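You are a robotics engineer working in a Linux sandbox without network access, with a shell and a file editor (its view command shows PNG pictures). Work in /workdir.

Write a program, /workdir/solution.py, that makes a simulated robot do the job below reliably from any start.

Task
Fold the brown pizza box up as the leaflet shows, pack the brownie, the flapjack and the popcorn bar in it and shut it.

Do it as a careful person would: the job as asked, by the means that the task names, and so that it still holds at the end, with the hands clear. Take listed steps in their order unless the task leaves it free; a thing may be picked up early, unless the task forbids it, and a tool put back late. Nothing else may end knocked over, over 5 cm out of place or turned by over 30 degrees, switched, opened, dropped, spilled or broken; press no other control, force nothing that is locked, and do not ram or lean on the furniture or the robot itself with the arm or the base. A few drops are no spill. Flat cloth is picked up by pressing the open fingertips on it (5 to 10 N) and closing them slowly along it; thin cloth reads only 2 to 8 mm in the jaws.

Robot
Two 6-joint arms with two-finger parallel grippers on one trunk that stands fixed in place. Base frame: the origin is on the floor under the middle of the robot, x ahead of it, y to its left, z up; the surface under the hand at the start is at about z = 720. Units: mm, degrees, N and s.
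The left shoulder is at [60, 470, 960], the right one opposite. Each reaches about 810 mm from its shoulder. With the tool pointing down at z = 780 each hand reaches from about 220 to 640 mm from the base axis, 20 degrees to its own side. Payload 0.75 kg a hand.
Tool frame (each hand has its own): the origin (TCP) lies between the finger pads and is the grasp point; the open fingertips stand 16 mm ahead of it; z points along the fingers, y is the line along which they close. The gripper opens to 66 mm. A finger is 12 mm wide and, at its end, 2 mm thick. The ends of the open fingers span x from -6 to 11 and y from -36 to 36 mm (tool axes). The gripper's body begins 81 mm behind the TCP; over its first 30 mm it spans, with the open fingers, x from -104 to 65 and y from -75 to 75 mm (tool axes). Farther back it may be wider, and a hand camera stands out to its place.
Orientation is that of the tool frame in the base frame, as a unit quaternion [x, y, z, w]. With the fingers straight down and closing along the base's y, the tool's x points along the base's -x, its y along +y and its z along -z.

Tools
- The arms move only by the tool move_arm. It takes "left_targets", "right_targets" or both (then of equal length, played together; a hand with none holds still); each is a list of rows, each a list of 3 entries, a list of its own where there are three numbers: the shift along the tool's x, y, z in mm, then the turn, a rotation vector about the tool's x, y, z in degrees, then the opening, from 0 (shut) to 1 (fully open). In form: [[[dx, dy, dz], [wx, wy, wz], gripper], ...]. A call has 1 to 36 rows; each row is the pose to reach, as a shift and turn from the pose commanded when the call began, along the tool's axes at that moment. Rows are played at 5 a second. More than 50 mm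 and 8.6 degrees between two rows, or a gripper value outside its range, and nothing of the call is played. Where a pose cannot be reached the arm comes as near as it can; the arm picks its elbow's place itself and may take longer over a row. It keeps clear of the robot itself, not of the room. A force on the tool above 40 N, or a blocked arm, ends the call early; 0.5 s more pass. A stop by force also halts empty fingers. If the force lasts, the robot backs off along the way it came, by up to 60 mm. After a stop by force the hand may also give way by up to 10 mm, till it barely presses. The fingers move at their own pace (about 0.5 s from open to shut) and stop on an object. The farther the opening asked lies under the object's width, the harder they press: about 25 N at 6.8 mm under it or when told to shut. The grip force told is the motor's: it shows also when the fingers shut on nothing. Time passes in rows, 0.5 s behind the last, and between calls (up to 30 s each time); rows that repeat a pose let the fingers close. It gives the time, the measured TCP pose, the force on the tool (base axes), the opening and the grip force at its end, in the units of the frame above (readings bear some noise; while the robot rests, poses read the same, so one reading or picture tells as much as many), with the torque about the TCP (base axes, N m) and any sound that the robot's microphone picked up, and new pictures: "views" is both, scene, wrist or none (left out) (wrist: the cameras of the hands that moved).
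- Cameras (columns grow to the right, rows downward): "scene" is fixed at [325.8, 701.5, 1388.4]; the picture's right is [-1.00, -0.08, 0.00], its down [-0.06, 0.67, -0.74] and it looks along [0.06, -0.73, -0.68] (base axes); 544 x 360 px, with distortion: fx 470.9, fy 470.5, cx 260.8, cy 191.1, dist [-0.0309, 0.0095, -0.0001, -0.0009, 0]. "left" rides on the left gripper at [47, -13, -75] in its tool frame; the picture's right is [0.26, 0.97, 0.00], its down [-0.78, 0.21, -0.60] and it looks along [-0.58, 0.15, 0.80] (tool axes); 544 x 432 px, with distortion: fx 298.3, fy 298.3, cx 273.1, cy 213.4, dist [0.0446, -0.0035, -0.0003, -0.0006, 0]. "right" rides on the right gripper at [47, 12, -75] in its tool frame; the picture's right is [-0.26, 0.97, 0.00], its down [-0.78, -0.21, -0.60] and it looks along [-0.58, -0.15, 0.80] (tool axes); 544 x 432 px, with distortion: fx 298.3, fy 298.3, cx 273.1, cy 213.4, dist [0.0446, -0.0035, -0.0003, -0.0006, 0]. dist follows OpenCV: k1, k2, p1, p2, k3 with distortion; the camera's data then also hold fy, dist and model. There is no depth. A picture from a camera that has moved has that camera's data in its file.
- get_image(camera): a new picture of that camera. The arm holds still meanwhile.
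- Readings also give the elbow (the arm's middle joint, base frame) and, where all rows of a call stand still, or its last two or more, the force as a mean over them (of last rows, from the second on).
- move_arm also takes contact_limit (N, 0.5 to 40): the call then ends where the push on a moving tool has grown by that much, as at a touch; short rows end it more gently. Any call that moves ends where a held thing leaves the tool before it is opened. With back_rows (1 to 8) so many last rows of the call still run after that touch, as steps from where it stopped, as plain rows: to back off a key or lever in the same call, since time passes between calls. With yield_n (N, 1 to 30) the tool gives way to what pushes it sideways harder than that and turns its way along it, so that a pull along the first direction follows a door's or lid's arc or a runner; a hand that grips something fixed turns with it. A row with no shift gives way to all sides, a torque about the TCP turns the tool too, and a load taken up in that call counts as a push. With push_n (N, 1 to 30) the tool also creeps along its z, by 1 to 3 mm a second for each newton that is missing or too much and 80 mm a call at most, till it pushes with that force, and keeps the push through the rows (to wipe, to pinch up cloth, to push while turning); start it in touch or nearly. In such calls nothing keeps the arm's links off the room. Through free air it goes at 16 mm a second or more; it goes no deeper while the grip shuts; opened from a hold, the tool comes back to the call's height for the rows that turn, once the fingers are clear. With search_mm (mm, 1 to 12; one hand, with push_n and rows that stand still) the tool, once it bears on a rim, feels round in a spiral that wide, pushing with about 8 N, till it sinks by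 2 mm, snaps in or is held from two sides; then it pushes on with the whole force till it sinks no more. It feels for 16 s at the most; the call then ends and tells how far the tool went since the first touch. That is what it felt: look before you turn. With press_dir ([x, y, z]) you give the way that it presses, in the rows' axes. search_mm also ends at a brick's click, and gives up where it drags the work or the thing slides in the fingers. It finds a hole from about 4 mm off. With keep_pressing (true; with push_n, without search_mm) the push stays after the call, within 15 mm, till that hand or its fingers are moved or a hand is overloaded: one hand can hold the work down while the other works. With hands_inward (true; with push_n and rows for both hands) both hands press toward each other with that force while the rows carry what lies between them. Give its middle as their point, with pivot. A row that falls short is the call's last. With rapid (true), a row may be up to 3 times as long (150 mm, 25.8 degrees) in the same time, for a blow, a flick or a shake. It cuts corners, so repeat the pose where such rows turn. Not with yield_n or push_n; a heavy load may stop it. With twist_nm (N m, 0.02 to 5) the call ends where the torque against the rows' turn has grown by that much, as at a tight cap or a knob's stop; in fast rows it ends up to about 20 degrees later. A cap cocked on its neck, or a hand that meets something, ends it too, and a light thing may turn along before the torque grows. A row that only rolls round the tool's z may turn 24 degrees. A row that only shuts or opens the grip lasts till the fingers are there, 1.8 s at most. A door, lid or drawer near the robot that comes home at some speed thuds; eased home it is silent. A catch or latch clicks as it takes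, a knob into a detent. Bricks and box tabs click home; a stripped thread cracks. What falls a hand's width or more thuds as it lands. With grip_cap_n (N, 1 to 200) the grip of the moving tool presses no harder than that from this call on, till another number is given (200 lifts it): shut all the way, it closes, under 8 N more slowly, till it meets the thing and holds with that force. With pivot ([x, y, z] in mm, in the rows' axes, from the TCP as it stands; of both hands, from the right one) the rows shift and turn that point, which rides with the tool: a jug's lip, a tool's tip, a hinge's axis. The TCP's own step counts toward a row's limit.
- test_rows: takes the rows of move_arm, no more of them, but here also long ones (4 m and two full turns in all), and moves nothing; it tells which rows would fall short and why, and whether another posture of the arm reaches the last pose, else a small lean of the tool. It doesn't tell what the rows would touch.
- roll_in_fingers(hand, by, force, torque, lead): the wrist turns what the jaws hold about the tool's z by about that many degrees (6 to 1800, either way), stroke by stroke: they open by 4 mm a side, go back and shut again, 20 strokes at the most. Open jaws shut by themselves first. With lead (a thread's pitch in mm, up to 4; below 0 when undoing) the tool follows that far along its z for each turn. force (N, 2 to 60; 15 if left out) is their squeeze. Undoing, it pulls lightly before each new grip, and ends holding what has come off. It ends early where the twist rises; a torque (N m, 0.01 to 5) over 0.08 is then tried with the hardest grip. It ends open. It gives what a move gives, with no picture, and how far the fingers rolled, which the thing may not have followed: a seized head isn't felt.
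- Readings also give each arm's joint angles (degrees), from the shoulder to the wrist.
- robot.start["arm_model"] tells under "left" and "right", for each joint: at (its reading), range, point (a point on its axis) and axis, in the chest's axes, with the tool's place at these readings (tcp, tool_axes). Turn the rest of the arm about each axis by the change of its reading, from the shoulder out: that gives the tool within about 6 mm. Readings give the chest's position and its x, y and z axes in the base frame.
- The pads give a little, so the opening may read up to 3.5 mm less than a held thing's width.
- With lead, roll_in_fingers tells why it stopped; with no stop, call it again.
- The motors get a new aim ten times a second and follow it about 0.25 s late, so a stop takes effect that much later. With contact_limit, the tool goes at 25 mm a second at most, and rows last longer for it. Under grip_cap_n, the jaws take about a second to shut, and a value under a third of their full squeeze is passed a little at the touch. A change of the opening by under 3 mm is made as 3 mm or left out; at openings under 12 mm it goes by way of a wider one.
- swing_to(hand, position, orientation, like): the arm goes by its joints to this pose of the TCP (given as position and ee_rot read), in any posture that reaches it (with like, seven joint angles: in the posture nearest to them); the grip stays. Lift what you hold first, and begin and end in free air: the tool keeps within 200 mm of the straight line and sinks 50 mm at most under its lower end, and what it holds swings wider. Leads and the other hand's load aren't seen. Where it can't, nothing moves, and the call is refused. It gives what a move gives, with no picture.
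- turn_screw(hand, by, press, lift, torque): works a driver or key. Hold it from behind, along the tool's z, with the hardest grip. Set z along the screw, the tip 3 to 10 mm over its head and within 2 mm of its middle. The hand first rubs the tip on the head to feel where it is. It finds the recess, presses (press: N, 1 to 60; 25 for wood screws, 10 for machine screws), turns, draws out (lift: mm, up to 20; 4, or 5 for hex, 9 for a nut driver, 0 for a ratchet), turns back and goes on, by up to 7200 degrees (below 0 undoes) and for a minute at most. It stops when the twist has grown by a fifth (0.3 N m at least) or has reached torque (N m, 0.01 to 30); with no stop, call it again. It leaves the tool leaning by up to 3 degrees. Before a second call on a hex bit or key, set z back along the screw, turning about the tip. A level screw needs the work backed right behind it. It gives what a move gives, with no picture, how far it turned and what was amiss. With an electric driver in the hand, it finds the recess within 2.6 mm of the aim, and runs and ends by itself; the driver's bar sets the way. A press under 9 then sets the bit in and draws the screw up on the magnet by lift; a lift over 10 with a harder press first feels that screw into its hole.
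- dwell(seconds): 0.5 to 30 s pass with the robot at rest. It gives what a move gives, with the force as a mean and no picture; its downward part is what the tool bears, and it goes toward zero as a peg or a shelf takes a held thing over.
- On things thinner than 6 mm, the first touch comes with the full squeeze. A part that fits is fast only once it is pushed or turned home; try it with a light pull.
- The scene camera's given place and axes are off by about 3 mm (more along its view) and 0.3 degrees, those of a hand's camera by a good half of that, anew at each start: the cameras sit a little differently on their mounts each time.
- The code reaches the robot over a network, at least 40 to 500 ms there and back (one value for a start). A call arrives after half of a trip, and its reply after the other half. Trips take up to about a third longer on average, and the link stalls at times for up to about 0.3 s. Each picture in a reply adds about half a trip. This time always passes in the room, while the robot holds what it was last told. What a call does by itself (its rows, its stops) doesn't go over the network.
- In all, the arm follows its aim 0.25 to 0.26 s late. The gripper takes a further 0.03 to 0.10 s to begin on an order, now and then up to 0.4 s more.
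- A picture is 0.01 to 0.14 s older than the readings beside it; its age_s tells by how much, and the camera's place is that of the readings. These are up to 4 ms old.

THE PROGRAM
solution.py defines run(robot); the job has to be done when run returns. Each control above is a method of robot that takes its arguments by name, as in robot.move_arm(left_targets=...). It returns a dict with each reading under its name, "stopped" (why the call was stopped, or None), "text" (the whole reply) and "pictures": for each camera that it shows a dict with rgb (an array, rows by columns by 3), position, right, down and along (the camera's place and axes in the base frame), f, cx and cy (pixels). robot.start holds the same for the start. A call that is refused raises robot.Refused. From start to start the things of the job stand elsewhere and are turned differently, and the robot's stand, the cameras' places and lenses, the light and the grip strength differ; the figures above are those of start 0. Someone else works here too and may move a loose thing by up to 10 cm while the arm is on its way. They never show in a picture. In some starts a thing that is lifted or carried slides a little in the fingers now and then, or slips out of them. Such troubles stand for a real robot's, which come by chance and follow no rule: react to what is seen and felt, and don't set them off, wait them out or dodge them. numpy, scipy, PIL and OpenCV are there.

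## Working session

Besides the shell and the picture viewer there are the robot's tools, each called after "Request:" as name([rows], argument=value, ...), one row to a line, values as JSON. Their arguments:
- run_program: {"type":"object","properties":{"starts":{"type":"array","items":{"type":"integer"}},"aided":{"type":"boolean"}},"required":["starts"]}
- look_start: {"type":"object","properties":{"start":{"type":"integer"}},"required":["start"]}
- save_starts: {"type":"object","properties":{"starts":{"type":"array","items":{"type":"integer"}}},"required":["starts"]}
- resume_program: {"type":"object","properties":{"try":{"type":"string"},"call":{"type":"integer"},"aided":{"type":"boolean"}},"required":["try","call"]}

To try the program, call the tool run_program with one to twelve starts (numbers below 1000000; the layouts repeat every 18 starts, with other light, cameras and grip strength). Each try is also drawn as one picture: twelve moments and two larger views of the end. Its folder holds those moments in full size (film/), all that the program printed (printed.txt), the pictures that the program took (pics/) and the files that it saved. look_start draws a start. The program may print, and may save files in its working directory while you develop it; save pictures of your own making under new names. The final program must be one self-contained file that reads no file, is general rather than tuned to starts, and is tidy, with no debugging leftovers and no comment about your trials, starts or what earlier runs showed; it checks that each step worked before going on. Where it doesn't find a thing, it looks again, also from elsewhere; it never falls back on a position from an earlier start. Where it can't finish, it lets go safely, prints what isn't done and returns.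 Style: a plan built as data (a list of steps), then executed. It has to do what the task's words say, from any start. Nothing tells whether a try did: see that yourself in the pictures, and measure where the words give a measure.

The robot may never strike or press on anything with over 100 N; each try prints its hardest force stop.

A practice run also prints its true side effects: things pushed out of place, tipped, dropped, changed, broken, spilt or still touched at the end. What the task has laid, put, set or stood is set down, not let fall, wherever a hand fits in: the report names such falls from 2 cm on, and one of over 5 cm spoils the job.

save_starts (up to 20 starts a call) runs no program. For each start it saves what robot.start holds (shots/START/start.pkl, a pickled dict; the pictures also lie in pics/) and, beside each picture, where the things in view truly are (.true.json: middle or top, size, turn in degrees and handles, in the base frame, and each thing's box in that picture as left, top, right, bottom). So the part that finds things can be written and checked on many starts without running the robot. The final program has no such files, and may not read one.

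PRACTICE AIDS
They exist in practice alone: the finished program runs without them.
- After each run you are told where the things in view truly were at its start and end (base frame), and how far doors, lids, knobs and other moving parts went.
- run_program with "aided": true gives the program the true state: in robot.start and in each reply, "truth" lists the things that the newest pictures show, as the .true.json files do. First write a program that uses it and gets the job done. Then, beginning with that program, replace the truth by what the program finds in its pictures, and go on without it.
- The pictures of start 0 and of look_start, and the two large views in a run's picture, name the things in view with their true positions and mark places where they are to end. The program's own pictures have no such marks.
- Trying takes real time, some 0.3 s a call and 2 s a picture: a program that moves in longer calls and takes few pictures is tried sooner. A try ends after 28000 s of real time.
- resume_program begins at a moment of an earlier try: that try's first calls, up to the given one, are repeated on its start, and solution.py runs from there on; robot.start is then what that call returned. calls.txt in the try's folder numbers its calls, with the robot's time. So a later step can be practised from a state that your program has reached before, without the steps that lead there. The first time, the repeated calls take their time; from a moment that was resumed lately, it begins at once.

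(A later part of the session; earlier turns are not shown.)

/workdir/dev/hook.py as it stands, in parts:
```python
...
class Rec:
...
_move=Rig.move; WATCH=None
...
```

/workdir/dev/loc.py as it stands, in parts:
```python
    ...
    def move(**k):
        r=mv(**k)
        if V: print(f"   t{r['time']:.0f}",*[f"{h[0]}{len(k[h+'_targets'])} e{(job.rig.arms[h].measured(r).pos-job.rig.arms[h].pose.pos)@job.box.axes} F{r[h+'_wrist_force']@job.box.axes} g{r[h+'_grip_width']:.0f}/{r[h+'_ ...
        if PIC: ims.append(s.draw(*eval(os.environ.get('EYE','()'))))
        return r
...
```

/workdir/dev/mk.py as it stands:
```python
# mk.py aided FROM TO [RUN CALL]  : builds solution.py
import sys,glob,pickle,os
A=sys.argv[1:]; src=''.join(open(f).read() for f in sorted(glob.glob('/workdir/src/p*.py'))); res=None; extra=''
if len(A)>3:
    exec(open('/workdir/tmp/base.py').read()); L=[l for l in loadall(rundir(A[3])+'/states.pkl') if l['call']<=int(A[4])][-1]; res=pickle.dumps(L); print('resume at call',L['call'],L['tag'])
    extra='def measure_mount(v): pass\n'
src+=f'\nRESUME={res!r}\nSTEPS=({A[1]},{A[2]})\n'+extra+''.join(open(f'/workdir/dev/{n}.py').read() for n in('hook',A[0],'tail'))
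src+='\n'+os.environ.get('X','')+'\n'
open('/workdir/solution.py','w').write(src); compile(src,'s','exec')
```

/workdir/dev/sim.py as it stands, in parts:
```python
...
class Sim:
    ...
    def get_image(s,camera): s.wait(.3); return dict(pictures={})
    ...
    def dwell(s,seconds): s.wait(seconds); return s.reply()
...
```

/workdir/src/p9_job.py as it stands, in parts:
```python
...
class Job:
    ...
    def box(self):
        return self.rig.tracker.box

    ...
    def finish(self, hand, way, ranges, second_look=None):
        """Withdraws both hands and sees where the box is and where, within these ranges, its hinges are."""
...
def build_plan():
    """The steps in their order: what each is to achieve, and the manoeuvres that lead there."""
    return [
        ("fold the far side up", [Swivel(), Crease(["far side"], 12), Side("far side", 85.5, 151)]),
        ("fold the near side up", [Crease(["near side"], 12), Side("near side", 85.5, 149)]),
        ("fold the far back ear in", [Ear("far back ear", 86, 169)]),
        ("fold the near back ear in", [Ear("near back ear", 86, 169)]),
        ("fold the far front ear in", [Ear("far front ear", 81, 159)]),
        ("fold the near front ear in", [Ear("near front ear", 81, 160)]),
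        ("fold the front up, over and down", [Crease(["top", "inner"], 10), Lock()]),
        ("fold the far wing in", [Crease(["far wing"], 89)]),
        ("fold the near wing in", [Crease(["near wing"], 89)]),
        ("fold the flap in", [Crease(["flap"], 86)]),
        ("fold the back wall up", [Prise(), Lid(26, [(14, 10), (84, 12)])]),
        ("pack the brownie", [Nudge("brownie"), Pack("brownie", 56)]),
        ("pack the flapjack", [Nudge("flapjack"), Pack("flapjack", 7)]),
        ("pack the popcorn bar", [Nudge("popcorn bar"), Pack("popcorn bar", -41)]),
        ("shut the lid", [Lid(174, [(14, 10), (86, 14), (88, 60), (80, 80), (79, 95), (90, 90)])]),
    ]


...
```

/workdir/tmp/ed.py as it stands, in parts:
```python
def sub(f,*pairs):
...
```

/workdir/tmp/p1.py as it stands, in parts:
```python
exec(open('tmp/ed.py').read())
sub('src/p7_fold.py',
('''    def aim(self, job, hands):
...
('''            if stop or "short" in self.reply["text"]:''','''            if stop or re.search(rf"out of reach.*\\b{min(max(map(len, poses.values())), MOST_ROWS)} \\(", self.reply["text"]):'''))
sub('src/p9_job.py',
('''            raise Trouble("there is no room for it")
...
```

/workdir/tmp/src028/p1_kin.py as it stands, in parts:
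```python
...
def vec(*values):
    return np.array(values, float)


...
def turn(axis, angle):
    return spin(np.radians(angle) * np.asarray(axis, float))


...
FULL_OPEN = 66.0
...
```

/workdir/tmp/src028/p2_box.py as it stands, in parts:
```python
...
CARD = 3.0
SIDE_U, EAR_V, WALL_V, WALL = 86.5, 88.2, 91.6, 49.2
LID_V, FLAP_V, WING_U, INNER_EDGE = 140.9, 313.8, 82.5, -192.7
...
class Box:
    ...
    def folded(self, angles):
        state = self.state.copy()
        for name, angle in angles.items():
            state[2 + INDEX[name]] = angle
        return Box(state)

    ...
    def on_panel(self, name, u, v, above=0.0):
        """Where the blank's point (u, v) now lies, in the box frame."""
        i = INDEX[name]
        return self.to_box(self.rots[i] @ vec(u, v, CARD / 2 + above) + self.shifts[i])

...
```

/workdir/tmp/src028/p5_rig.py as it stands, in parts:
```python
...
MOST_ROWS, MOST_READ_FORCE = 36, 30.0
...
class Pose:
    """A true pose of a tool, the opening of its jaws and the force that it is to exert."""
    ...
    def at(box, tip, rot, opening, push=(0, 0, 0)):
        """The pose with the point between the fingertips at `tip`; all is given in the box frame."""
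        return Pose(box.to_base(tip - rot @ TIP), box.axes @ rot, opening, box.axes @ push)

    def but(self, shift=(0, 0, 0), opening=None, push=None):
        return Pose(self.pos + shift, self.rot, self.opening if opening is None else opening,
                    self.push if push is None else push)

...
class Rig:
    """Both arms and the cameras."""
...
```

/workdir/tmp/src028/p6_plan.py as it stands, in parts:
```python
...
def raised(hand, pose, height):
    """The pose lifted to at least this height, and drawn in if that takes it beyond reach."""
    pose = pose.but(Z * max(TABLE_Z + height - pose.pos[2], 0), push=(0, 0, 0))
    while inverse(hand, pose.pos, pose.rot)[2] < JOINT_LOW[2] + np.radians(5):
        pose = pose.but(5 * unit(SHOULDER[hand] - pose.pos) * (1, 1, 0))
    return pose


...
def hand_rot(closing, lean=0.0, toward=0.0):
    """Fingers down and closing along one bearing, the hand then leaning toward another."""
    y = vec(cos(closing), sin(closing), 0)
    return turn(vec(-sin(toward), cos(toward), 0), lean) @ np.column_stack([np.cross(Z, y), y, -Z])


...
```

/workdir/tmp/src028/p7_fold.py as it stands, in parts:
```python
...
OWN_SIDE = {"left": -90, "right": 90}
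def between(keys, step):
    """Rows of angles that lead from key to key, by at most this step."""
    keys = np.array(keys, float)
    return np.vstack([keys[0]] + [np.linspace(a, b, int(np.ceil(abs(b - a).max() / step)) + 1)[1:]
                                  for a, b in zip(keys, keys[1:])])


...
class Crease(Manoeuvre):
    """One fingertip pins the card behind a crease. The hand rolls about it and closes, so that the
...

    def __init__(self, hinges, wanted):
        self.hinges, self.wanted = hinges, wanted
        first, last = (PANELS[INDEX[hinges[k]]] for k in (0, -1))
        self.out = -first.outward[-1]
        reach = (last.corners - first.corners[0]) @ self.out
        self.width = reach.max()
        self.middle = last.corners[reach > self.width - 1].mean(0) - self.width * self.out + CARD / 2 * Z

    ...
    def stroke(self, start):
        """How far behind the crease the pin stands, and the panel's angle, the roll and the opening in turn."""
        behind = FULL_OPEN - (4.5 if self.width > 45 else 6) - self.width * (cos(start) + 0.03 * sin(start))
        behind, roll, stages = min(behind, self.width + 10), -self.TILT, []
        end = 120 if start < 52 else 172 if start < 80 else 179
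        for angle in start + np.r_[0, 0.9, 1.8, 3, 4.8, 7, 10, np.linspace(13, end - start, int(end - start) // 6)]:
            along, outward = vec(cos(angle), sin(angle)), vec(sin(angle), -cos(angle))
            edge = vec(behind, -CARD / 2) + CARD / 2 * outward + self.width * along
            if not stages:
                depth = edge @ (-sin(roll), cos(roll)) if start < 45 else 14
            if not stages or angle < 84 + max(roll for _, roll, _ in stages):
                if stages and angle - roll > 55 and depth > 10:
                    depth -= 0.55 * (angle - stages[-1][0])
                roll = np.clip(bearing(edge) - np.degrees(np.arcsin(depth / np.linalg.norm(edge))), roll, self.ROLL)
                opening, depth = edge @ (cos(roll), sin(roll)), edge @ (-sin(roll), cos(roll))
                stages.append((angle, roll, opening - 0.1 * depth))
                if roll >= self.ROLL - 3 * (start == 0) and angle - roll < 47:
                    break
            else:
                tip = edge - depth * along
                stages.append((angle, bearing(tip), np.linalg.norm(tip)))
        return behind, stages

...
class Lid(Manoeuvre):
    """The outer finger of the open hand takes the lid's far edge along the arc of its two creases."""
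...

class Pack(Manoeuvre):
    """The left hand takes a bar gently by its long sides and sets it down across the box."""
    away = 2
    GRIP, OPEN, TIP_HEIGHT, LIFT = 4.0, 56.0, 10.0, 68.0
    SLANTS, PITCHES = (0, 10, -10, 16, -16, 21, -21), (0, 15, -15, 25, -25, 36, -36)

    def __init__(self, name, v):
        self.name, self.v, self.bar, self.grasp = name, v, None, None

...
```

View /workdir/tmp/a.png

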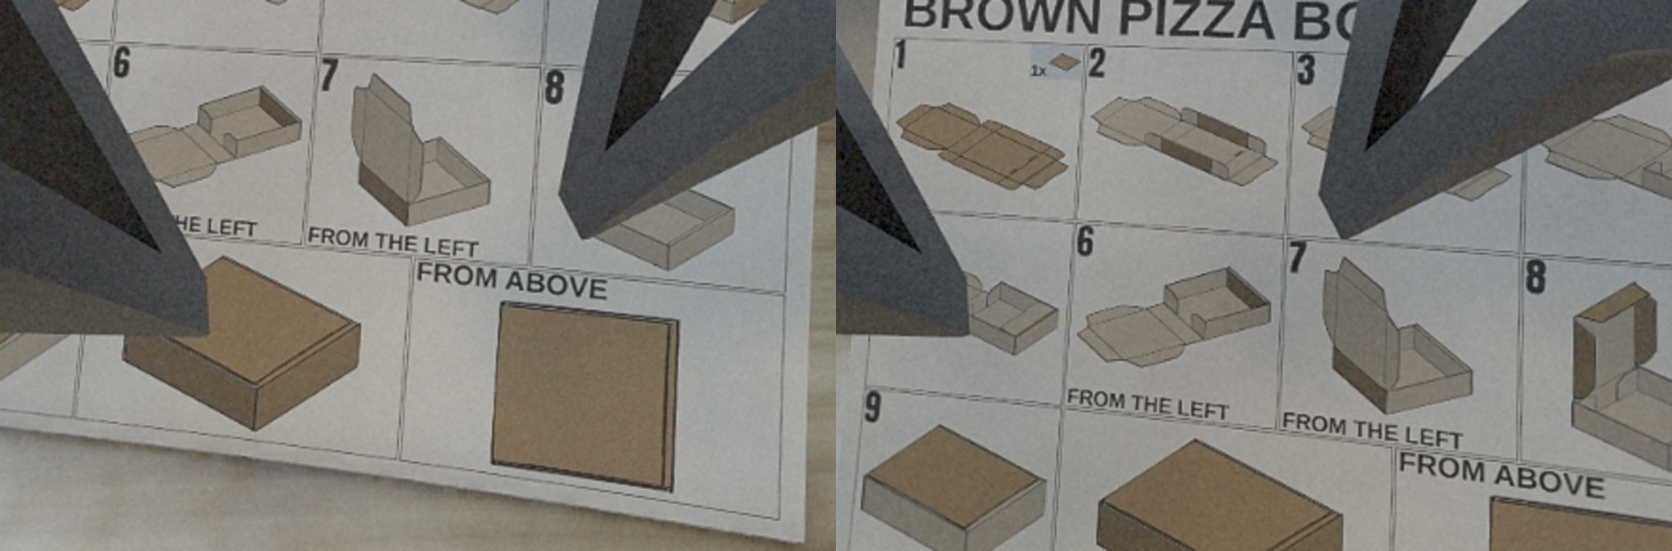

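```bash
cd /workdir; cat src/p6_plan.py; cat dev/hook.py dev/aided.py dev/tail.py | cut -c1-260; cat tmp/q2.py; cat dev/st.py | cut -c1-220
```

```text
# ------------------------------------------------- keeping clear of things

def fill(corners, step):
    """Points spread over a flat convex polygon and along its rim."""
    rim = np.vstack([np.linspace(a, b, int(np.linalg.norm(b - a) / step) + 1, endpoint=False)
                     for a, b in zip(corners, np.roll(corners, -1, 0))])
    middle = rim.mean(0)
    rings = int(np.linalg.norm(rim - middle, axis=1).min() / (1.5 * step))
    return np.vstack([rim] + [middle + (k + 0.5) / (rings + 0.5) * (rim[::2] - middle) for k in range(rings)])


def wires(shape, step=20.0):
    """Points along the lines that join a shape's corners."""
    return np.vstack([np.linspace(a, b, int(np.linalg.norm(b - a) / step) + 2)
                      for i, a in enumerate(shape) for b in shape[:i] if np.isclose(a, b).sum() == 2] + [shape])


PANEL_POINTS = [fill(panel.corners, 15) for panel in PANELS]
BODY_BLOCKS = np.array([(shape.min(0), shape.max(0)) for shape in hand_shapes(0)[2:]])
BODY_POINTS = np.unique(np.vstack([wires(shape) for shape in hand_shapes(0)[2:]]), axis=0)
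FINGER_FACES = np.unique(ConvexHull(finger_shape(1, 0)).equations.round(4), axis=0)
PLATFORM = fill(np.array([(x, y, 833) for x, y in ((130, -560), (186, -560), (186, 560), (130, 560))]), 18)


def box_points(box):
    return np.vstack([points @ rot.T + shift for points, rot, shift in zip(PANEL_POINTS, box.rots, box.shifts)])


def arm_points(hand, pose):
    _, _, joints, axes = chain(hand, inverse(hand, pose.pos, pose.rot))
    around = 40 * np.array([axes[1], np.cross(axes[1], axes[3])])
    forearm = np.linspace(joints[2], joints[3], 8)[:, None] + np.vstack([around, -around])
    local = np.vstack([BODY_POINTS, *hand_shapes(pose.opening)[:2]])
    return np.vstack([pose.pos + local @ pose.rot.T, *forearm])


def clearance(hand, pose, points, fingers=True):
    """The distance, up to 60 mm, between the points and the arm in this pose."""
    local = (points - pose.pos) @ pose.rot
    local = local[(abs(local - (-23, 0, -100)) < (150, 136, 176)).all(1)]
    outside = np.maximum(np.maximum(BODY_BLOCKS[:, :1] - local, local - BODY_BLOCKS[:, 1:]), 0)
    gap = np.sqrt((outside ** 2).sum(2).min(initial=3600))
    if fingers:
        local[:, 1] = abs(local[:, 1]) - pose.opening / 2
        gap = (local @ FINGER_FACES[:, :3].T + FINGER_FACES[:, 3]).max(1).min(initial=gap)
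    elbow, wrist = chain(hand, inverse(hand, pose.pos, pose.rot))[2][2:4]
    high = points[points[:, 2] > wrist[2] - 100] - wrist
    along = np.clip(high @ (elbow - wrist) / FOREARM ** 2, 0, 1)
    return (np.linalg.norm(high - along[:, None] * (elbow - wrist), axis=1) - 45).min(initial=gap)


def some(poses):
    return poses[:2] + poses[:1:-max(len(poses) // 7, 1)][::-1]


class Room:
    """What stands around the box: points to keep the arms from, and the table that it takes up."""

    def __init__(self, surfaces, blank):
        """The table is trusted only a little beyond where the blank lay on it."""
        self.points, self.last_y = np.vstack([PLATFORM, *surfaces]), box_points(blank)[:, 1].min() - 10
        self.least_x = np.clip(335, blank.origin[0] - 90, blank.origin[0] - 20)
        fence = np.linspace((0, self.last_y - 110, 0), (900, self.last_y - 110, 0), 90)
        self.taken = cKDTree(np.vstack([fence, *surfaces])[:, :2])

    def gaps(self, box, places):
        """How far the box would lie from other things in each of these places."""
        outline = np.vstack([box.corners(panel.name) for panel in PANELS])
        outline = fill(box.to_box(outline[ConvexHull(outline[:, :2]).vertices]), 20)
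        points = np.array([(outline @ turn(Z, yaw).T)[:, :2] + (x, y) for x, y, yaw in places])
        return self.taken.query(points, distance_upper_bound=30)[0].min(1)

    def ease(self, arm, poses, solid, card, other=(), least=-np.inf):
        """How freely the arm takes these poses; from 1 on it has all the room that it should have."""
        ease = arm.leeway(poses) / 6
        for pose in some(poses):
            if ease <= least:
                break
            ease = min(ease, clearance(arm.hand, pose, solid) / 10, (pose.pos[1] - self.last_y) / 10,
                       clearance(arm.hand, pose, card, fingers=False) / 6,
                       ((BODY_POINTS @ pose.rot[2]).min() + pose.pos[2] - TABLE_Z) / 10,
                       clearance(arm.hand, pose, other) / 30 if len(other) else ease)
        return ease


def raised(hand, pose, height):
    """The pose lifted to at least this height, and drawn in if that takes it beyond reach."""
    pose = pose.but(Z * max(TABLE_Z + height - pose.pos[2], 0), push=(0, 0, 0))
    while inverse(hand, pose.pos, pose.rot)[2] < JOINT_LOW[2] + np.radians(5):
        pose = pose.but(5 * unit(SHOULDER[hand] - pose.pos) * (1, 1, 0))
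    return pose


def route(arm, goal, points):
    """A way through free air to the goal, or None."""
    ends = np.array([arm.pose.pos, goal.pos])
    needed = np.array([clearance(arm.hand, pose, points) for pose in (arm.pose, goal)]) - 4
    for height in (0, 120, 180, 250, 330):
        start, end = raised(arm.hand, arm.pose, height), raised(arm.hand, goal, height)
        for stops in ([start, end], [start, parked(arm.hand), end]):
            way = [start] + [pose for a, b in zip(stops, stops[1:]) for pose in arm.swing(a, b)] + [goal]
            poses = (a.toward(b, share) for a, b in zip([arm.pose] + way, way)
                     for share in np.linspace(0, 1, a.rows_to(b, 25) + 1)[1:])
            if all(arm.reaches(pose) and clearance(arm.hand, pose, points)
                   > min(25, *(needed + 0.2 * np.maximum(np.linalg.norm(ends - pose.pos, axis=1) - 60, 0)))
                   for pose in poses):
                return way
    return None


def hand_rot(closing, lean=0.0, toward=0.0):
    """Fingers down and closing along one bearing, the hand then leaning toward another."""
    y = vec(cos(closing), sin(closing), 0)
    return turn(vec(-sin(toward), cos(toward), 0), lean) @ np.column_stack([np.cross(Z, y), y, -Z])


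def parked(hand):
    if hand == "left":
        return Pose(vec(310, 300, 960), hand_rot(15), FULL_OPEN)
    return Pose(vec(330, -480, 1000), hand_rot(165), FULL_OPEN)



# ---- development recorder
import pickle, time, traceback
np.set_printoptions(precision=1, suppress=True, linewidth=200)
def LOG(*a):
    with open('log.txt','a') as f: print(*a,file=f)
SH={'front wall':'front','wall top':'top','inner wall':'inner','back wall':'back','lid':'lid','lid flap':'flap','right side':'near side','right front ear':'near front ear','right back ear':'near back ear','right lid wing':'near wing','left side':'far side','le
def ABB(n): return ''.join(w[0] for w in n.split()).upper() if ' ' in n else n
class Rec:
    tag=''; watch=None
    def __init__(s,robot):
        s.r=robot; s.start=robot.start; s.Refused=robot.Refused; s.n=0; s.rig=None; s.ang={}; s.box=None; s.things={}; s.last_full=0; s.note('start',robot.start,{})
    def note(s,name,r,k):
        o=''
        for p in r.get('pictures',{}).values(): p['n']=s.n
        if 'left_position' in r: s.last_full=s.n
        for t in r.get('pictures') and r.get('truth') or []: s.things[t['name']]=t
        if r.get('pictures') and r.get('truth'):
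            T={t['name'][16:]:t for t in r['truth'] if t['name'].startswith('brown p')}
            if '' in T: o=f"TRUE {T['']['centre']} {T['']['yaw']%360} t{T['']['tilt']} "; s.box=vec(*T['']['centre'][:2],T['']['yaw']%360)
            for n,t in T.items():
                if n in SH: s.ang[SH[n]]=t['now']
            o+=' '.join(f"{ABB(SH[n])}={t['now']:.0f}" for n,t in T.items() if n in SH and abs(t['now'])>.6)
        e=''; want={}
        for h in HANDS:
            if h+'_targets' in k and s.rig:
                a=s.rig.arms[h]; B=s.rig.tracker.box.axes; want[h]=(a.command,a.joints,a.sense,a.droop.copy(),a.pose.push)
                m=a.measured(r); tz=vec(*[min((m.pos+m.rot@vec(x,sg*m.opening/2,z))[2]-720 for x,z in((-1.6,16.3),(8,16.9))) for sg in(-1,1)])
                if tz.max()<8: e+=f"z{tz} "
                e+=f"{h[0]}{len(k[h+'_targets'])}: e{(a.measured(r).pos-a.pose.pos)@B} F{(vec(*r[h+'_wrist_force'])@B).round()} T{(vec(*r[h+'_torque'])@m.rot)[0]:.2f} g{r[h+'_grip_width']}/{r[h+'_gripper_force']} "
        extra=[l for l in r.get('text','').split('\n') if l and not l.startswith(('left_','right_','chest','time','left joints','right joints','taken','stops so'))]
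        LOG(s.n,f"t{r.get('time',0):.0f}",Rec.tag,name[:3],e,o,('!! '+str(extra)[:200]) if r.get('stopped') or extra else '')
        d=dict(r,tag=Rec.tag,n=s.n,want=want,pictures={c:dict(p,rgb=None) for c,p in r.get('pictures',{}).items()},track=s.rig.tracker.state.copy() if s.rig else None)
        with open('log.pkl','ab') as f: pickle.dump(d,f)
        for c,p in r.get('pictures',{}).items(): cv2.imwrite(f'{c}_{s.n:03d}_{Rec.tag.replace(" ","")}.jpg',p['rgb'][...,::-1],[1,98,cv2.IMWRITE_JPEG_SAMPLING_FACTOR,cv2.IMWRITE_JPEG_SAMPLING_FACTOR_444])
    def __getattr__(s,name):
        def call(**k):
            if name=='move_arm' and Rec.watch: k['views']=Rec.watch
            r=getattr(s.r,name)(**k); s.n+=1; s.note(name,r,k); return r
        return call
def EST(tr): b=tr.box; return f"EST {b.state[:3]} "+' '.join(f"{ABB(p.name)}={b[p.name]:.0f}" for p in PANELS[1:] if abs(b[p.name])>.6)
_reaches=Arm.reaches
def reaches_logged(self,pose):
    ok=_reaches(self,pose)
    if not ok: Arm.last_miss=(Rec.tag,self.hand,np.degrees(self.readings_for(pose)))
    return ok
Arm.reaches=reaches_logged

_move=Rig.move; WATCH=None
def move_watched(self,paths,**k):
    global MOST_ROWS
    if WATCH and not k.get('free') and (max(map(len,paths.values()))>4 or Rec.tag=='s6' and 'left' in paths): MOST_ROWS,Rec.watch=WATCH
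    try: return _move(self,paths,**k)
    finally: MOST_ROWS,Rec.watch=36,None
Rig.move=move_watched

# ---- development logging (the truth is only written down)
def DUMP(f,**d):
    with open(f,'ab') as f: pickle.dump(d,f)
def OUT(*a):
    LOG('==',*a)
    with open('out.txt','a') as f: print(*a,file=f)
REC=[]; T0=time.time(); LIMIT=75*60; WATCHES={}; BY={}
_View=View.__init__
def view_init(s,name,reply):
    if name in reply.get('pictures',{}): _View(s,name,reply); s.n=reply['pictures'][name].get('n',0); s.base=REC[0].last_full
View.__init__=view_init
_locate=Tracker.locate
def locate_logged(tr,views,ranges,slid,guesses=()):
    rec=REC[0]; pri=tr.state.copy(),tr.spread.copy(); t=time.process_time(); ok=_locate(tr,views,ranges,slid,guesses); f,n=tr.support(views).sum(1)
    LOG('     ',rec.looks,EST(tr),f'sup {f/(n+1e-9):.2f}/{n:.0f} {time.process_time()-t:.1f}s')
    if not ok: OUT(f'LOST@{rec.looks}/{slid}')
    DUMP('looks.pkl',views=[(v.name,v.n,v.base) for v in views],ranges=ranges,slid=slid,prior=pri,post=(tr.state.copy(),tr.spread.copy()),ang=dict(rec.ang),box=rec.box,mounts=tr.mounts,tag=Rec.tag,ok=ok,bars={n:b.place for n,b in rec.rig.bars.items()}); rec.lo
    return ok
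Tracker.locate=locate_logged
_blocate=Bar.locate
def blocate(b,view,reach,sure=.7):
    p=b.place; ok=_blocate(b,view,reach,sure); (LOG if ok else OUT)('bar',view.n,reach,ok,p,b.place-p,'%.2f'%b.sureness(view,b.place)); return ok
Bar.locate=blocate
_find=Pattern.find
def pfind(s,*a):
    r=_find(s,*a)
    if s in(TRAY,LEAFLET): LOG('tray' if s is TRAY else 'leaflet',r[0][0],'%.2f'%r[0][1])
    return r
Pattern.find=pfind
_attempt=Job.attempt
def attempt_logged(job,m):
    r=job.rig.robot; n=r.n; before=dict(r.ang); old=job.box; tr=job.rig.tracker; t=time.process_time()
    if time.time()-T0>LIMIT: raise KeyError('time')
    DUMP('states.pkl',call=r.last_full,tag=Rec.tag,track=(tr.state,tr.spread,tr.mounts),arms={h:(a.droop,a.sense,a.command,a.joints,a.most_force,vars(a.pose)) for h,a in job.rig.arms.items()},room=vars(job.room),bars={k:(b.place,b.likeness.keywords['colour']) 
    try: _attempt(job,m)
    except Trouble as e:
        OUT(n,'!',e)
        if 'no room' in str(e) and m.tries<7: raise KeyError('no room')
        raise
    B=job.box; ch=[p.name for p in PANELS[1:] if abs(r.ang.get(p.name,0)-before.get(p.name,0))>2.5 or abs(B[p.name]-old[p.name])>6]
    OUT(n,type(m).__name__,*[B.state[:3].round()]*hasattr(m,'stops'),' '.join(f'{ABB(k)}={B[k]:.0f}'+(f'/{r.ang[k]:.0f}' if k in r.ang and abs(r.ang[k]-B[k])>2.5 else '') for k in ch),*[B.to_box(m.bar.origin)[:2].round()] if isinstance(m,Pack) else [])
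Job.attempt=attempt_logged
def run(robot):
    cv2.setNumThreads(1); rec=Rec(robot); REC.append(rec); rec.looks=0; job=Job(rec); rec.rig=job.rig; Rec.tag='survey'; plan=build_plan()
    if RESUME:
        d=pickle.loads(RESUME); tr=job.rig.tracker; tr.state,tr.spread,tr.mounts=d['track']; rec.ang={**d['ang'],**rec.ang}; job.room=Room.__new__(Room); vars(job.room).update(d['room'])
        for h,a in job.rig.arms.items(): a.droop,a.sense,a.command,a.joints,a.most_force,p=d['arms'][h]; a.pose=Pose(**p)
        job.bars.update({k:Bar(*b,[]) for k,b in d['bars'].items()}); job.look(CAMERAS,{})
    else: job.survey()
    for i in range(*STEPS):
        globals()['WATCH']=WATCHES.get(i)
        Rec.tag=f's{i}'; OUT(f'STEP {i} t{job.rig.reply["time"]:.0f}')
        try: job.carry_out(plan[i][1])
        except Trouble as e: OUT('FAILED',i,e); print('FAILED',i); job.let_go(); break
    OUT(f'END t{job.rig.reply["time"]:.0f} cpu{time.process_time():.0f}')
_run=run
def run(robot):
    try: _run(robot)
    except Exception as e: LOG('EXC',traceback.format_exc()[-600:],getattr(Arm,'last_miss','')); print('EXC',str(e)[:80],getattr(Arm,'last_miss',''))
exec(open('/workdir/dev/st.py').read())
import multiprocessing as mp
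def one(d):
    n=d.split('/')[-1]; S=states(n); o=n[9:]
    j=job_at(S[0]); m=Swivel()
    if not m.done(j): o+=' SW '+plan_for(j,m)
    for tag,m in(('s5',Ear("near front ear",81,160)),('s6',Lock())):
        L=[s for s in S if s['tag']==tag]
        if L and (tag=='s6' or '17' in n):
            j=job_at(L[0])
            if tag=='s6': j.rig.tracker.state[:Box.SIZE]=j.box.folded({'top':13,'near front ear':90}).state
            o+=f' | {tag} {j.box.state[:3]} '+plan_for(j,m)
    return o if 'SW' in o else ''
for r in mp.Pool(2).imap(one,sorted(glob.glob('runs/027_start7'))): print(r)
# planning from a logged state, no robot
exec(open('/workdir/dev/rp.py').read())
np.set_printoptions(precision=0)
def job_at(d):
    job=Job.__new__(Job); rig=job.rig=Rig.__new__(Rig); job.release={}; rig.clicks=0; rig.bars=job.bars={k:Bar(*b,[]) for k,b in d['bars'].items()}
    tr=rig.tracker=Tracker(d['track'][2]); tr.state,tr.spread=d['track'][0].copy(),d['track'][1].copy(); job.room=Room.__new__(Room); vars(job.room).update(d['room']); rig.arms={}
    for h in HANDS:
        a=rig.arms[h]=Arm.__new__(Arm); a.hand,a.tracker=h,tr; a.droop,a.sense,a.command,a.joints,a.most_force,p=d['arms'][h]; a.pose=Pose(**p)
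    def att(m): tr.state[:3]=m.stops[-1]
    job.attempt=att; return job
def states(name): return loadall(f'/workdir/runs/{name}/states.pkl')
def plan_for(job,m):
    o=[]; t=time.time()
    for _ in range(3):
        m.done(job); w=job.choose(m,job.box)
        if m.wants_room and (w is None or job.astray()) and job.make_room(m): o.append(f'to{job.box.state[:3]}'); w=job.choose(m,job.box)
        if w: o.append(f'{w.hand[0]}{w.number}:{w.ease:.2f}'); break
        o.append('none'); m.settle_for_less()
    return ' '.join(o)+f' {time.time()-t:.0f}s'
```

```bash
cd /workdir; cp -r src tmp/src029; python3 - <<'E'
exec(open('tmp/ed.py').read())
f='src/p7_fold.py'
sub(f,('''    def __init__(self, hinges, wanted):
        self.hinges, self.wanted = hinges, wanted
''','''    def __init__(self, hinges, wanted, bend=172):
        self.hinges, self.wanted, self.bend = hinges, wanted, bend
'''),("end = 120 if start < 52 else 172 if start < 80 else 179","end = 120 if start < 52 else self.bend + 7 * (start >= 80)"),
('''class Pack(Manoeuvre):''','''class Tuck(Manoeuvre):
    """Both fingertips keep the box from sliding forward, and are then at hand to push the flap in."""

    def choices(self, box):
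        for lean, closing in product((45, 35, 55), (0, 180)):
            yield "left", (hand_rot(closing, lean, OWN_SIDE["left"]),)

    def poses(self, box, rot):
        return [Pose.at(box, vec(0, v - WALL_V, z), rot, FULL_OPEN)
                for v, z in ((-10, 140), (-18, 30), (-6, 30), (-18, 66), (12, 66))]

    def perform(self, job, hand, how):
        _, near, touching, self.ready, self.pushing = self.poses(job.box, *how)
        job.rig.move({hand: [near]}, pace=15, free=True)
        job.rig.move({hand: [touching]}, pace=6)
        job.release = {hand: [raised(hand, self.ready, 150)]}


class Shut(Manoeuvre):
    """Shut fingers take the lid over and work their way to its middle. They wait while the flap, which
    would land on the front wall, is tucked in, and then press the lid home."""
    ARC = [(86, 14), (90, 60), (90, 75)]

    def __init__(self):
        self.tuck = Tuck()

    def holder(self, hand):
        return self.tuck

    def done(self, job):
        return job.box["back"] + job.box["lid"] >= 174

    def ranges(self, box):
        return {"back": (20, 93), "lid": (-2, 95)}

    def choices(self, box):
        for lean, off, closing in product((30, 38, 24), (0, 25, -25), (90, -90, 0, 180)):
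            yield "right", (hand_rot(OWN_SIDE["right"] + off + closing, lean, OWN_SIDE["right"] + off),)

    def pose(self, box, rot, back, lid, press=4.5):
        slope = back + lid
        edge = box.folded({"back": back, "lid": lid}).on_panel("lid", 0, FLAP_V, -CARD / 2 - 1)
        tip = edge - np.interp(slope, (88, 125), (25, 85)) * turn(X, max(slope, 88))[:, 1]
        return Pose.at(box, tip, rot, 0, np.interp(slope, (40, 165), (1, press)) * turn(X, slope)[:, 2])

    def poses(self, box, rot):
        start = vec(box["back"], box["lid"])
        arc = np.maximum(self.ARC, np.minimum(start + 8, self.ARC[-1]))
        poses = [self.pose(box, rot, *angles) for angles in between([start, *arc], 4)]
        before = poses[0].but(-16 * box.axes @ turn(X, max(start.sum(), 90))[:, 2], push=(0, 0, 0))
        return [before.but(55 * Z, FULL_OPEN), before] + poses + [self.pose(box, rot, 90, 90, 12)]

    def perform(self, job, hand, how):
        rig, tuck = job.rig, self.tuck
        above, before, *way, home = self.poses(job.box, *how)
        rig.move({hand: [above.but(opening=0)] * 3 + [before]}, pace=15, free=True)
        rig.move({hand: way}, pace=9)
        rig.move({"left": [tuck.ready]}, pace=12, free=True)
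        rig.move({"left": [tuck.pushing]}, pace=5)
        rig.move({hand: [self.pose(job.box, *how, 90, 81, 6)]}, pace=3)
        rig.move({"left": [tuck.ready]}, pace=12)
        rig.move({hand: [home]}, pace=2, hold=5)
        loose = home.but(push=(0, 0, 0))
        job.finish(hand, [loose, loose.but(10 * Z), raised(hand, loose, 190), raised(hand, loose, 210).but(0, FULL_OPEN)],
                   self.ranges(job.box))


class Pack(Manoeuvre):'''))
sub('src/p9_job.py',('Crease(["flap"], 86)','Crease(["flap"], 80, 163)'),('[Lid(174, [(14, 10), (86, 14), (88, 60), (80, 80), (79, 95), (90, 90)])]','[Shut()]'))
E
cat dev/loc.py | cut -c1-250; grep -n "catch" dev/sim.py | cut -c1-250; ls /tmp/st | head -60
```

```text
# local run: loc.py STARTS [from [to]] [-v] [-p]   (states are cached per step in /tmp/st)
import sys; ARG=sys.argv[1:]
exec(open('/workdir/dev/sim.py').read())
V='-v' in ARG; PIC='-p' in ARG; ARG=[a for a in ARG if a[0]!='-']; os.makedirs('/tmp/st',exist_ok=True); np.set_printoptions(precision=0)
ABB=lambda n:''.join(w[0] for w in n.split()).upper() if ' ' in n else n
def ANG(b,ref=None): return ' '.join(f"{ABB(p.name)}={b[p.name]:.0f}" for p in PANELS[1:] if abs(b[p.name]-(ref[p.name] if ref else 0))>1.5)
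exec(open('/workdir/dev/oracle.py').read())
def one(st):
    PLAN=build_plan(); s=Sim(st); out=[]; ims=[]; a,b=int(ARG[1]) if len(ARG)>1 else 0,int(ARG[2]) if len(ARG)>2 else len(PLAN); s.last_y=box_points(s.box())[:,1].min()-10
    if a: s.load(pickle.load(open(f'/tmp/st/{st}_{a}','rb')))
    job=Job(s); job.sim=s; oracle_survey(job); mv=s.move_arm; ref=[s.box()]
    def move(**k):
        r=mv(**k)
        if V: print(f"   t{r['time']:.0f}",*[f"{h[0]}{len(k[h+'_targets'])} e{(job.rig.arms[h].measured(r).pos-job.rig.arms[h].pose.pos)@job.box.axes} F{r[h+'_wrist_force']@job.box.axes} g{r[h+'_grip_width']:.0f}/{r[h+'_gripper_force']:.0f}" for h in
        if PIC: ims.append(s.draw(*eval(os.environ.get('EYE','()'))))
        return r
    def each(i,T):
        if (ANG(s.box(),ref[0]) or "ALL" in os.environ) and i%int(os.environ['EACH'])==0:
            print(f'      [{len(ims)}]',i,ANG(s.box(),ref[0]),*[f"F{s.force(h)@job.box.axes} g{s.d.qpos[8*HANDS.index(h)+6]*2000:.0f}" for h in T],s.box().state[:3])
            if PIC: ims.append(s.draw(*eval(os.environ.get('EYE','()'))))
    if 'EACH' in os.environ: s.each=each
    if 'TRIES' in os.environ:
        for _,m in PLAN: m[-1].tries=int(os.environ['TRIES'])
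    s.move_arm=move; att=job.attempt
    def attempt(m):
        ref[0]=s.box(); s.hits={}; s.peak[:]=0; n=len(out)
        try: return att(m)
        except Trouble as e: out.append(f'!{e}'); raise (KeyError() if 'no room' in str(e) or sum(o[0]=='!' for o in out[-3:])==3 else e)
        finally:
            bad=[f'{k[0]}/{k[1]}:{f:.0f}' for k,f in s.hits.items() if f>.3 and not(('finger' in k[0] and k[1][:4] not in('left','righ')) or k[0]=='table' and 'finger' in k[1])]; s.hits={}
            if len(out)==n: out.append((f'drag{s.box().state[:3]}' if isinstance(m,Drag) else ANG(s.box(),ref[0]) or (f'P{s.box().to_box(s.bars()[BARN.index(m.name)][0])}' if isinstance(m,Pack) else '-'))+(' HIT'+str(bad) if bad else ''))
            if V: print(out[-1])
    job.attempt=attempt; t0=time.time(); ok=True
    for i in range(a,b):
        try: job.carry_out(PLAN[i][1])
        except (Trouble,KeyError) as e: ok=False
        if not ok: out.append(f'FAILED {i}'); break
        pickle.dump(s.save(),open(f'/tmp/st/{st}_{i+1}','wb'))
    if PIC: mont(eval('ims['+os.environ.get('SEL','-12:')+']'),'/workdir/tmp/a.png',4,1,list(map(str,range(20))))
    return f"{st}: {s.v['t']:.0f}s ({time.time()-t0:.0f}) "+', '.join(out)
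if 1:
    import multiprocessing as mp; sts=eval(ARG[0]); sts=[sts] if isinstance(sts,int) else list(sts); one.__module__='__main__'
    for r in (mp.Pool(2).imap(one,sts) if len(sts)>1 else map(one,sts)): print(r,flush=True)
9:    def __init__(s,start,catch=True):
10:        s.rng=g=np.random.default_rng(start); T=layout(start%18); place=flat_truth(T.values()); s.catch=catch
60:        for ids,on in(([3,4],s.catch and th[3:5].sum()>176 and th[3]>80),([0,1,2],th[:3].sum()>266 and th[1]>78)):
0_1
0_10
0_11
0_12
0_13
0_14
0_15
0_16
0_17
0_18
0_19
0_2
0_3
0_4
0_5
0_6
0_7
0_8
0_9
10_1
10_10
10_11
10_12
10_13
10_14
10_15
10_16
10_17
10_18
10_19
10_2
10_3
10_4
10_5
10_6
10_7
10_8
10_9
11_1
11_10
11_11
11_12
11_13
11_14
11_15
11_16
11_17
11_18
11_19
11_2
11_3
11_4
11_5
11_6
11_7
11_8
11_9
12_1
12_10
12_11
```

```bash
cd /workdir; export OMP_NUM_THREADS=1; time python3 dev/loc.py "[4,8]" 9 14; python3 dev/loc.py 4 14 15 -v -p | cut -c1-200 | tail -30
```

```text
4: 991s (37) flap=24 NW=99, flap=65, flap=98, back=15 lid=3 flap=95, -, back=32 lid=9, back=34, P[ 0.  6. 15.], P[  0. -41.  15.]
8: 1071s (34) flap=27 NW=101, flap=64, flap=99, back=14 lid=3 flap=96 NW=97, back=29 lid=9, back=31, P[ 3.  5. 15.], P[  2. -42.  15.]
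   t999 l36 e[ 2.  5. 10.] F[-4. 10. -5.] g66/0 [389. -62. 186.]   
   t1003 l14 e[1. 5. 9.] F[-5. 12. -5.] g66/0 [389. -62. 186.]   
   t1011 r36 e[-1.  1.  3.] F[7. 2. 3.] g66/0 [389. -62. 186.]   
   t1014 r11 e[-2.  1.  3.] F[7. 3. 4.] g66/0 [389. -62. 186.]   
   t1016 l8 e[2. 0. 2.] F[  7. -10.   8.] g66/0 [389. -62. 186.]   
   t1018 l3 e[-1. -1. -0.] F[  6. -12.   9.] g66/0 [389. -62. 186.]   
   t1020 r7 e[-1. -0.  2.] F[-3. -0.  4.] g0/17 [389. -62. 186.]   
   t1028 r36 e[ 1. -3. -0.] F[6. 7. 5.] g0/17 [389. -62. 186.] back=88 lid=35  
   t1031 r12 e[ 1. -0. -3.] F[6. 7. 8.] g0/17 [389. -62. 186.] back=91 lid=76  
   t1033 l4 e[-0.  1. -0.] F[-6. 12. -8.] g66/0 [389. -62. 186.] back=91 lid=76  
   t1035 l6 e[-1. -3. -1.] F[  6. -13.   7.] g66/0 [389. -62. 186.] back=90 lid=77 flap=101  
   t1037 r4 e[ 1.  1. -1.] F[ 8.  9. 13.] g0/17 [389. -62. 186.] back=90 lid=81 flap=105  
   t1038 l3 e[-0.  1.  0.] F[-6. 12. -8.] g66/0 [389. -62. 186.] back=90 lid=84 flap=99  
   t1041 r12 e[ 2.  3. -4.] F[ 9. 10. 18.] g0/17 [389. -62. 186.] back=91 lid=93 flap=98  heard: click
   t1045 r15 e[-2.  1.  2.] F[ 1.  2. -3.] g66/0 [389. -62. 186.] back=90 lid=91 flap=98  
   t1047 l4 e[ 0. -1. -2.] F[ 3. -3. -3.] g66/0 [389. -62. 186.] back=90 lid=91 flap=98  
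back=90 lid=91 flap=98
4: 1047s (14) back=90 lid=91 flap=98
real	0m38.811s
user	1m11.839s
sys	0m0.266s
```

View /workdir/tmp/a.png

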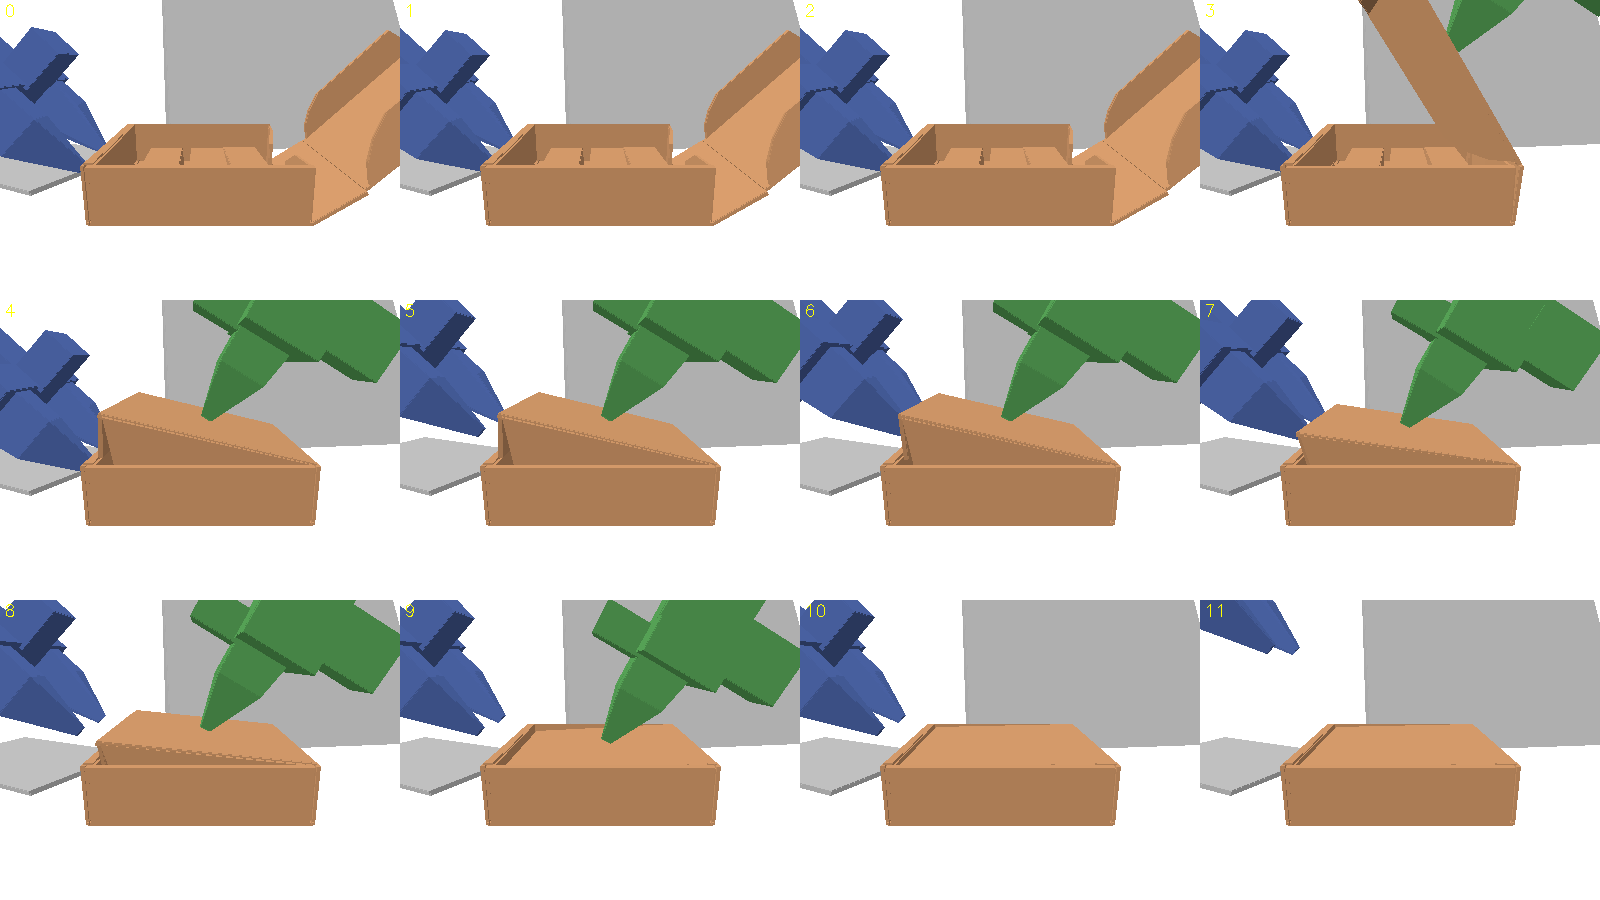

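```bash
cd /workdir; sed -i 's/Crease(\["flap"\], 80, 163)/Crease(["flap"], 78, 160)/' src/p9_job.py; cat > tmp/x1.py <<'E'
def move_watched2(self,paths,**k):
    global MOST_ROWS
    if Rec.tag=='s14' and not k.get('free'): MOST_ROWS,Rec.watch=(12 if k.get('pace')==9 else 3),'scene'
    try: return _move(self,paths,**k)
    finally: MOST_ROWS,Rec.watch=36,None
Rig.move=move_watched2
_sp=Shut.perform; NP=[0]
def sp(self,job,hand,how):
    NP[0]+=1
    if NP[0]>2: raise KeyError('done')
    _sp(self,job,hand,how); job.rig.robot.dwell(seconds=8); job.rig.robot.get_image(camera='scene')
Shut.perform=sp
E
X="$(cat tmp/x1.py)" python3 dev/mk.py aided 9 15 028_start33 356
```

```text
resume at call 354 s9
```

Request:
resume_program(try="028_start33", call=354, aided=true)

```text
start 33: the program ran to its end; ended at 1294 s after 136 calls; force stops 0; side effects: none; picture: runs/030_start33/film.png
truly, at the start (base frame, mm): brown pizza box middle [306.0, -102.0, 721.0], turned -173.0 degrees; brownie middle [410.0, 308.0, 736.0], turned -156.0 degrees; brown pizza box inside top [306.0, -104.0, 723.0], turned -173.0 degrees; flapjack middle [436.0, 243.0, 736.0], turned -160.0 degrees; popcorn bar middle [462.0, 178.0, 736.0], turned -157.0 degrees; small baking tray middle [436.0, 243.0, 723.0], turned -158.0 degrees; brown pizza box left side middle [416.0, -89.0, 721.0], turned to 0.0 degrees (shut 90.0, open 0.0); brown pizza box front wall middle [292.0, 13.0, 721.0], turned to -0.0 degrees (shut 90.0, open 0.0); brown pizza box left front ear middle [402.0, 28.0, 721.0], turned to -0.0 degrees (shut 90.0, open 0.0); brown pizza box wall top middle [288.0, 41.0, 721.0], turned to -0.0 degrees (shut 90.0, open 0.0); brown pizza box back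 wall middle [320.0, -218.0, 721.0], turned to -0.0 degrees (shut 90.0, open 0.0); brown pizza box inner wall middle [285.0, 68.0, 721.0], turned to 0.0 degrees (shut 90.0, open 0.0); brown pizza box right side middle [195.0, -116.0, 721.0], turned to 0.0 degrees (shut 90.0, open 0.0); brown pizza box left back ear middle [430.0, -203.0, 721.0], turned to 0.0 degrees (shut 90.0, open 0.0); brown pizza box right back ear middle [210.0, -231.0, 721.0], turned to 0.0 degrees (shut 90.0, open 0.0); leaflet middle [649.0, -148.0, 853.0], turned -82.0 degrees
truly, at the end (base frame, mm): brown pizza box middle [368.0, -46.0, 721.0], turned -176.0 degrees; brownie middle [369.0, -97.0, 735.0], turned -177.0 degrees; brown pizza box inside top [369.0, -47.0, 723.0], turned -176.0 degrees; flapjack middle [375.0, -54.0, 735.0], turned -174.0 degrees; popcorn bar middle [361.0, -6.0, 735.0], turned -176.0 degrees; brown pizza box lid flap middle [376.0, -145.0, 931.0], turned to 88.4 degrees (shut 90.0, open 0.0); brown pizza box wall top middle [362.0, 43.0, 771.0], turned to 84.3 degrees (shut 90.0, open 0.0); brown pizza box front wall middle [362.0, 46.0, 746.0], turned to 89.4 degrees (shut 90.0, open 0.0); brown pizza box lid middle [377.0, -167.0, 845.0], turned to 43.3 degrees (shut 90.0, open 0.0); brown pizza box inner wall middle [362.0, 39.0, 747.0], turned to 94.9 degrees (shut 90.0, open 0.0); brown pizza box right lid wing middle [295.0, -154.0, 847.0], turned to 92.3 degrees (shut 90.0, open 0.0); brown pizza box left lid wing middle [457.0, -142.0, 847.0], turned to 93.1 degrees (shut 90.0, open 0.0); brown pizza box left side middle [454.0, -39.0, 746.0], turned to 91.4 degrees (shut 90.0, open 0.0); brown pizza box right side middle [283.0, -52.0, 746.0],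 turned to 91.3 degrees (shut 90.0, open 0.0); brown pizza box right back ear middle [316.0, -137.0, 745.0], turned to 91.7 degrees (shut 90.0, open 0.0); brown pizza box left back ear middle [433.0, -128.0, 745.0], turned to 92.5 degrees (shut 90.0, open 0.0)
truly, parts that move: brown pizza box left side turns from 90 (shut) to 0 (open) degrees: 0 at the start, 0 to 91.6 on the way, 91.4 at the end; brown pizza box front wall turns from 90 (shut) to 0 (open) degrees: -0 at the start, -0 to 89.5 on the way, 89.4 at the end; brown pizza box left front ear turns from 90 (shut) to 0 (open) degrees: -0 at the start, -0 to 89.6 on the way, 89.6 at the end; brown pizza box wall top turns from 90 (shut) to 0 (open) degrees: -0 at the start, -0 to 84.3 on the way, 84.3 at the end; brown pizza box back wall turns from 90 (shut) to 0 (open) degrees: -0 at the start, -0.2 to 90.6 on the way, 48.2 at the end; brown pizza box inner wall turns from 90 (shut) to 0 (open) degrees: 0 at the start, 0 to 95 on the way, 94.9 at the end; brown pizza box right side turns from 90 (shut) to 0 (open) degrees: 0 at the start, 0 to 91.4 on the way, 91.3 at the end; brown pizza box left back ear turns from 90 (shut) to 0 (open) degrees: 0 at the start, 0 to 92.6 on the way, 92.5 at the end
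FAILED 14
```

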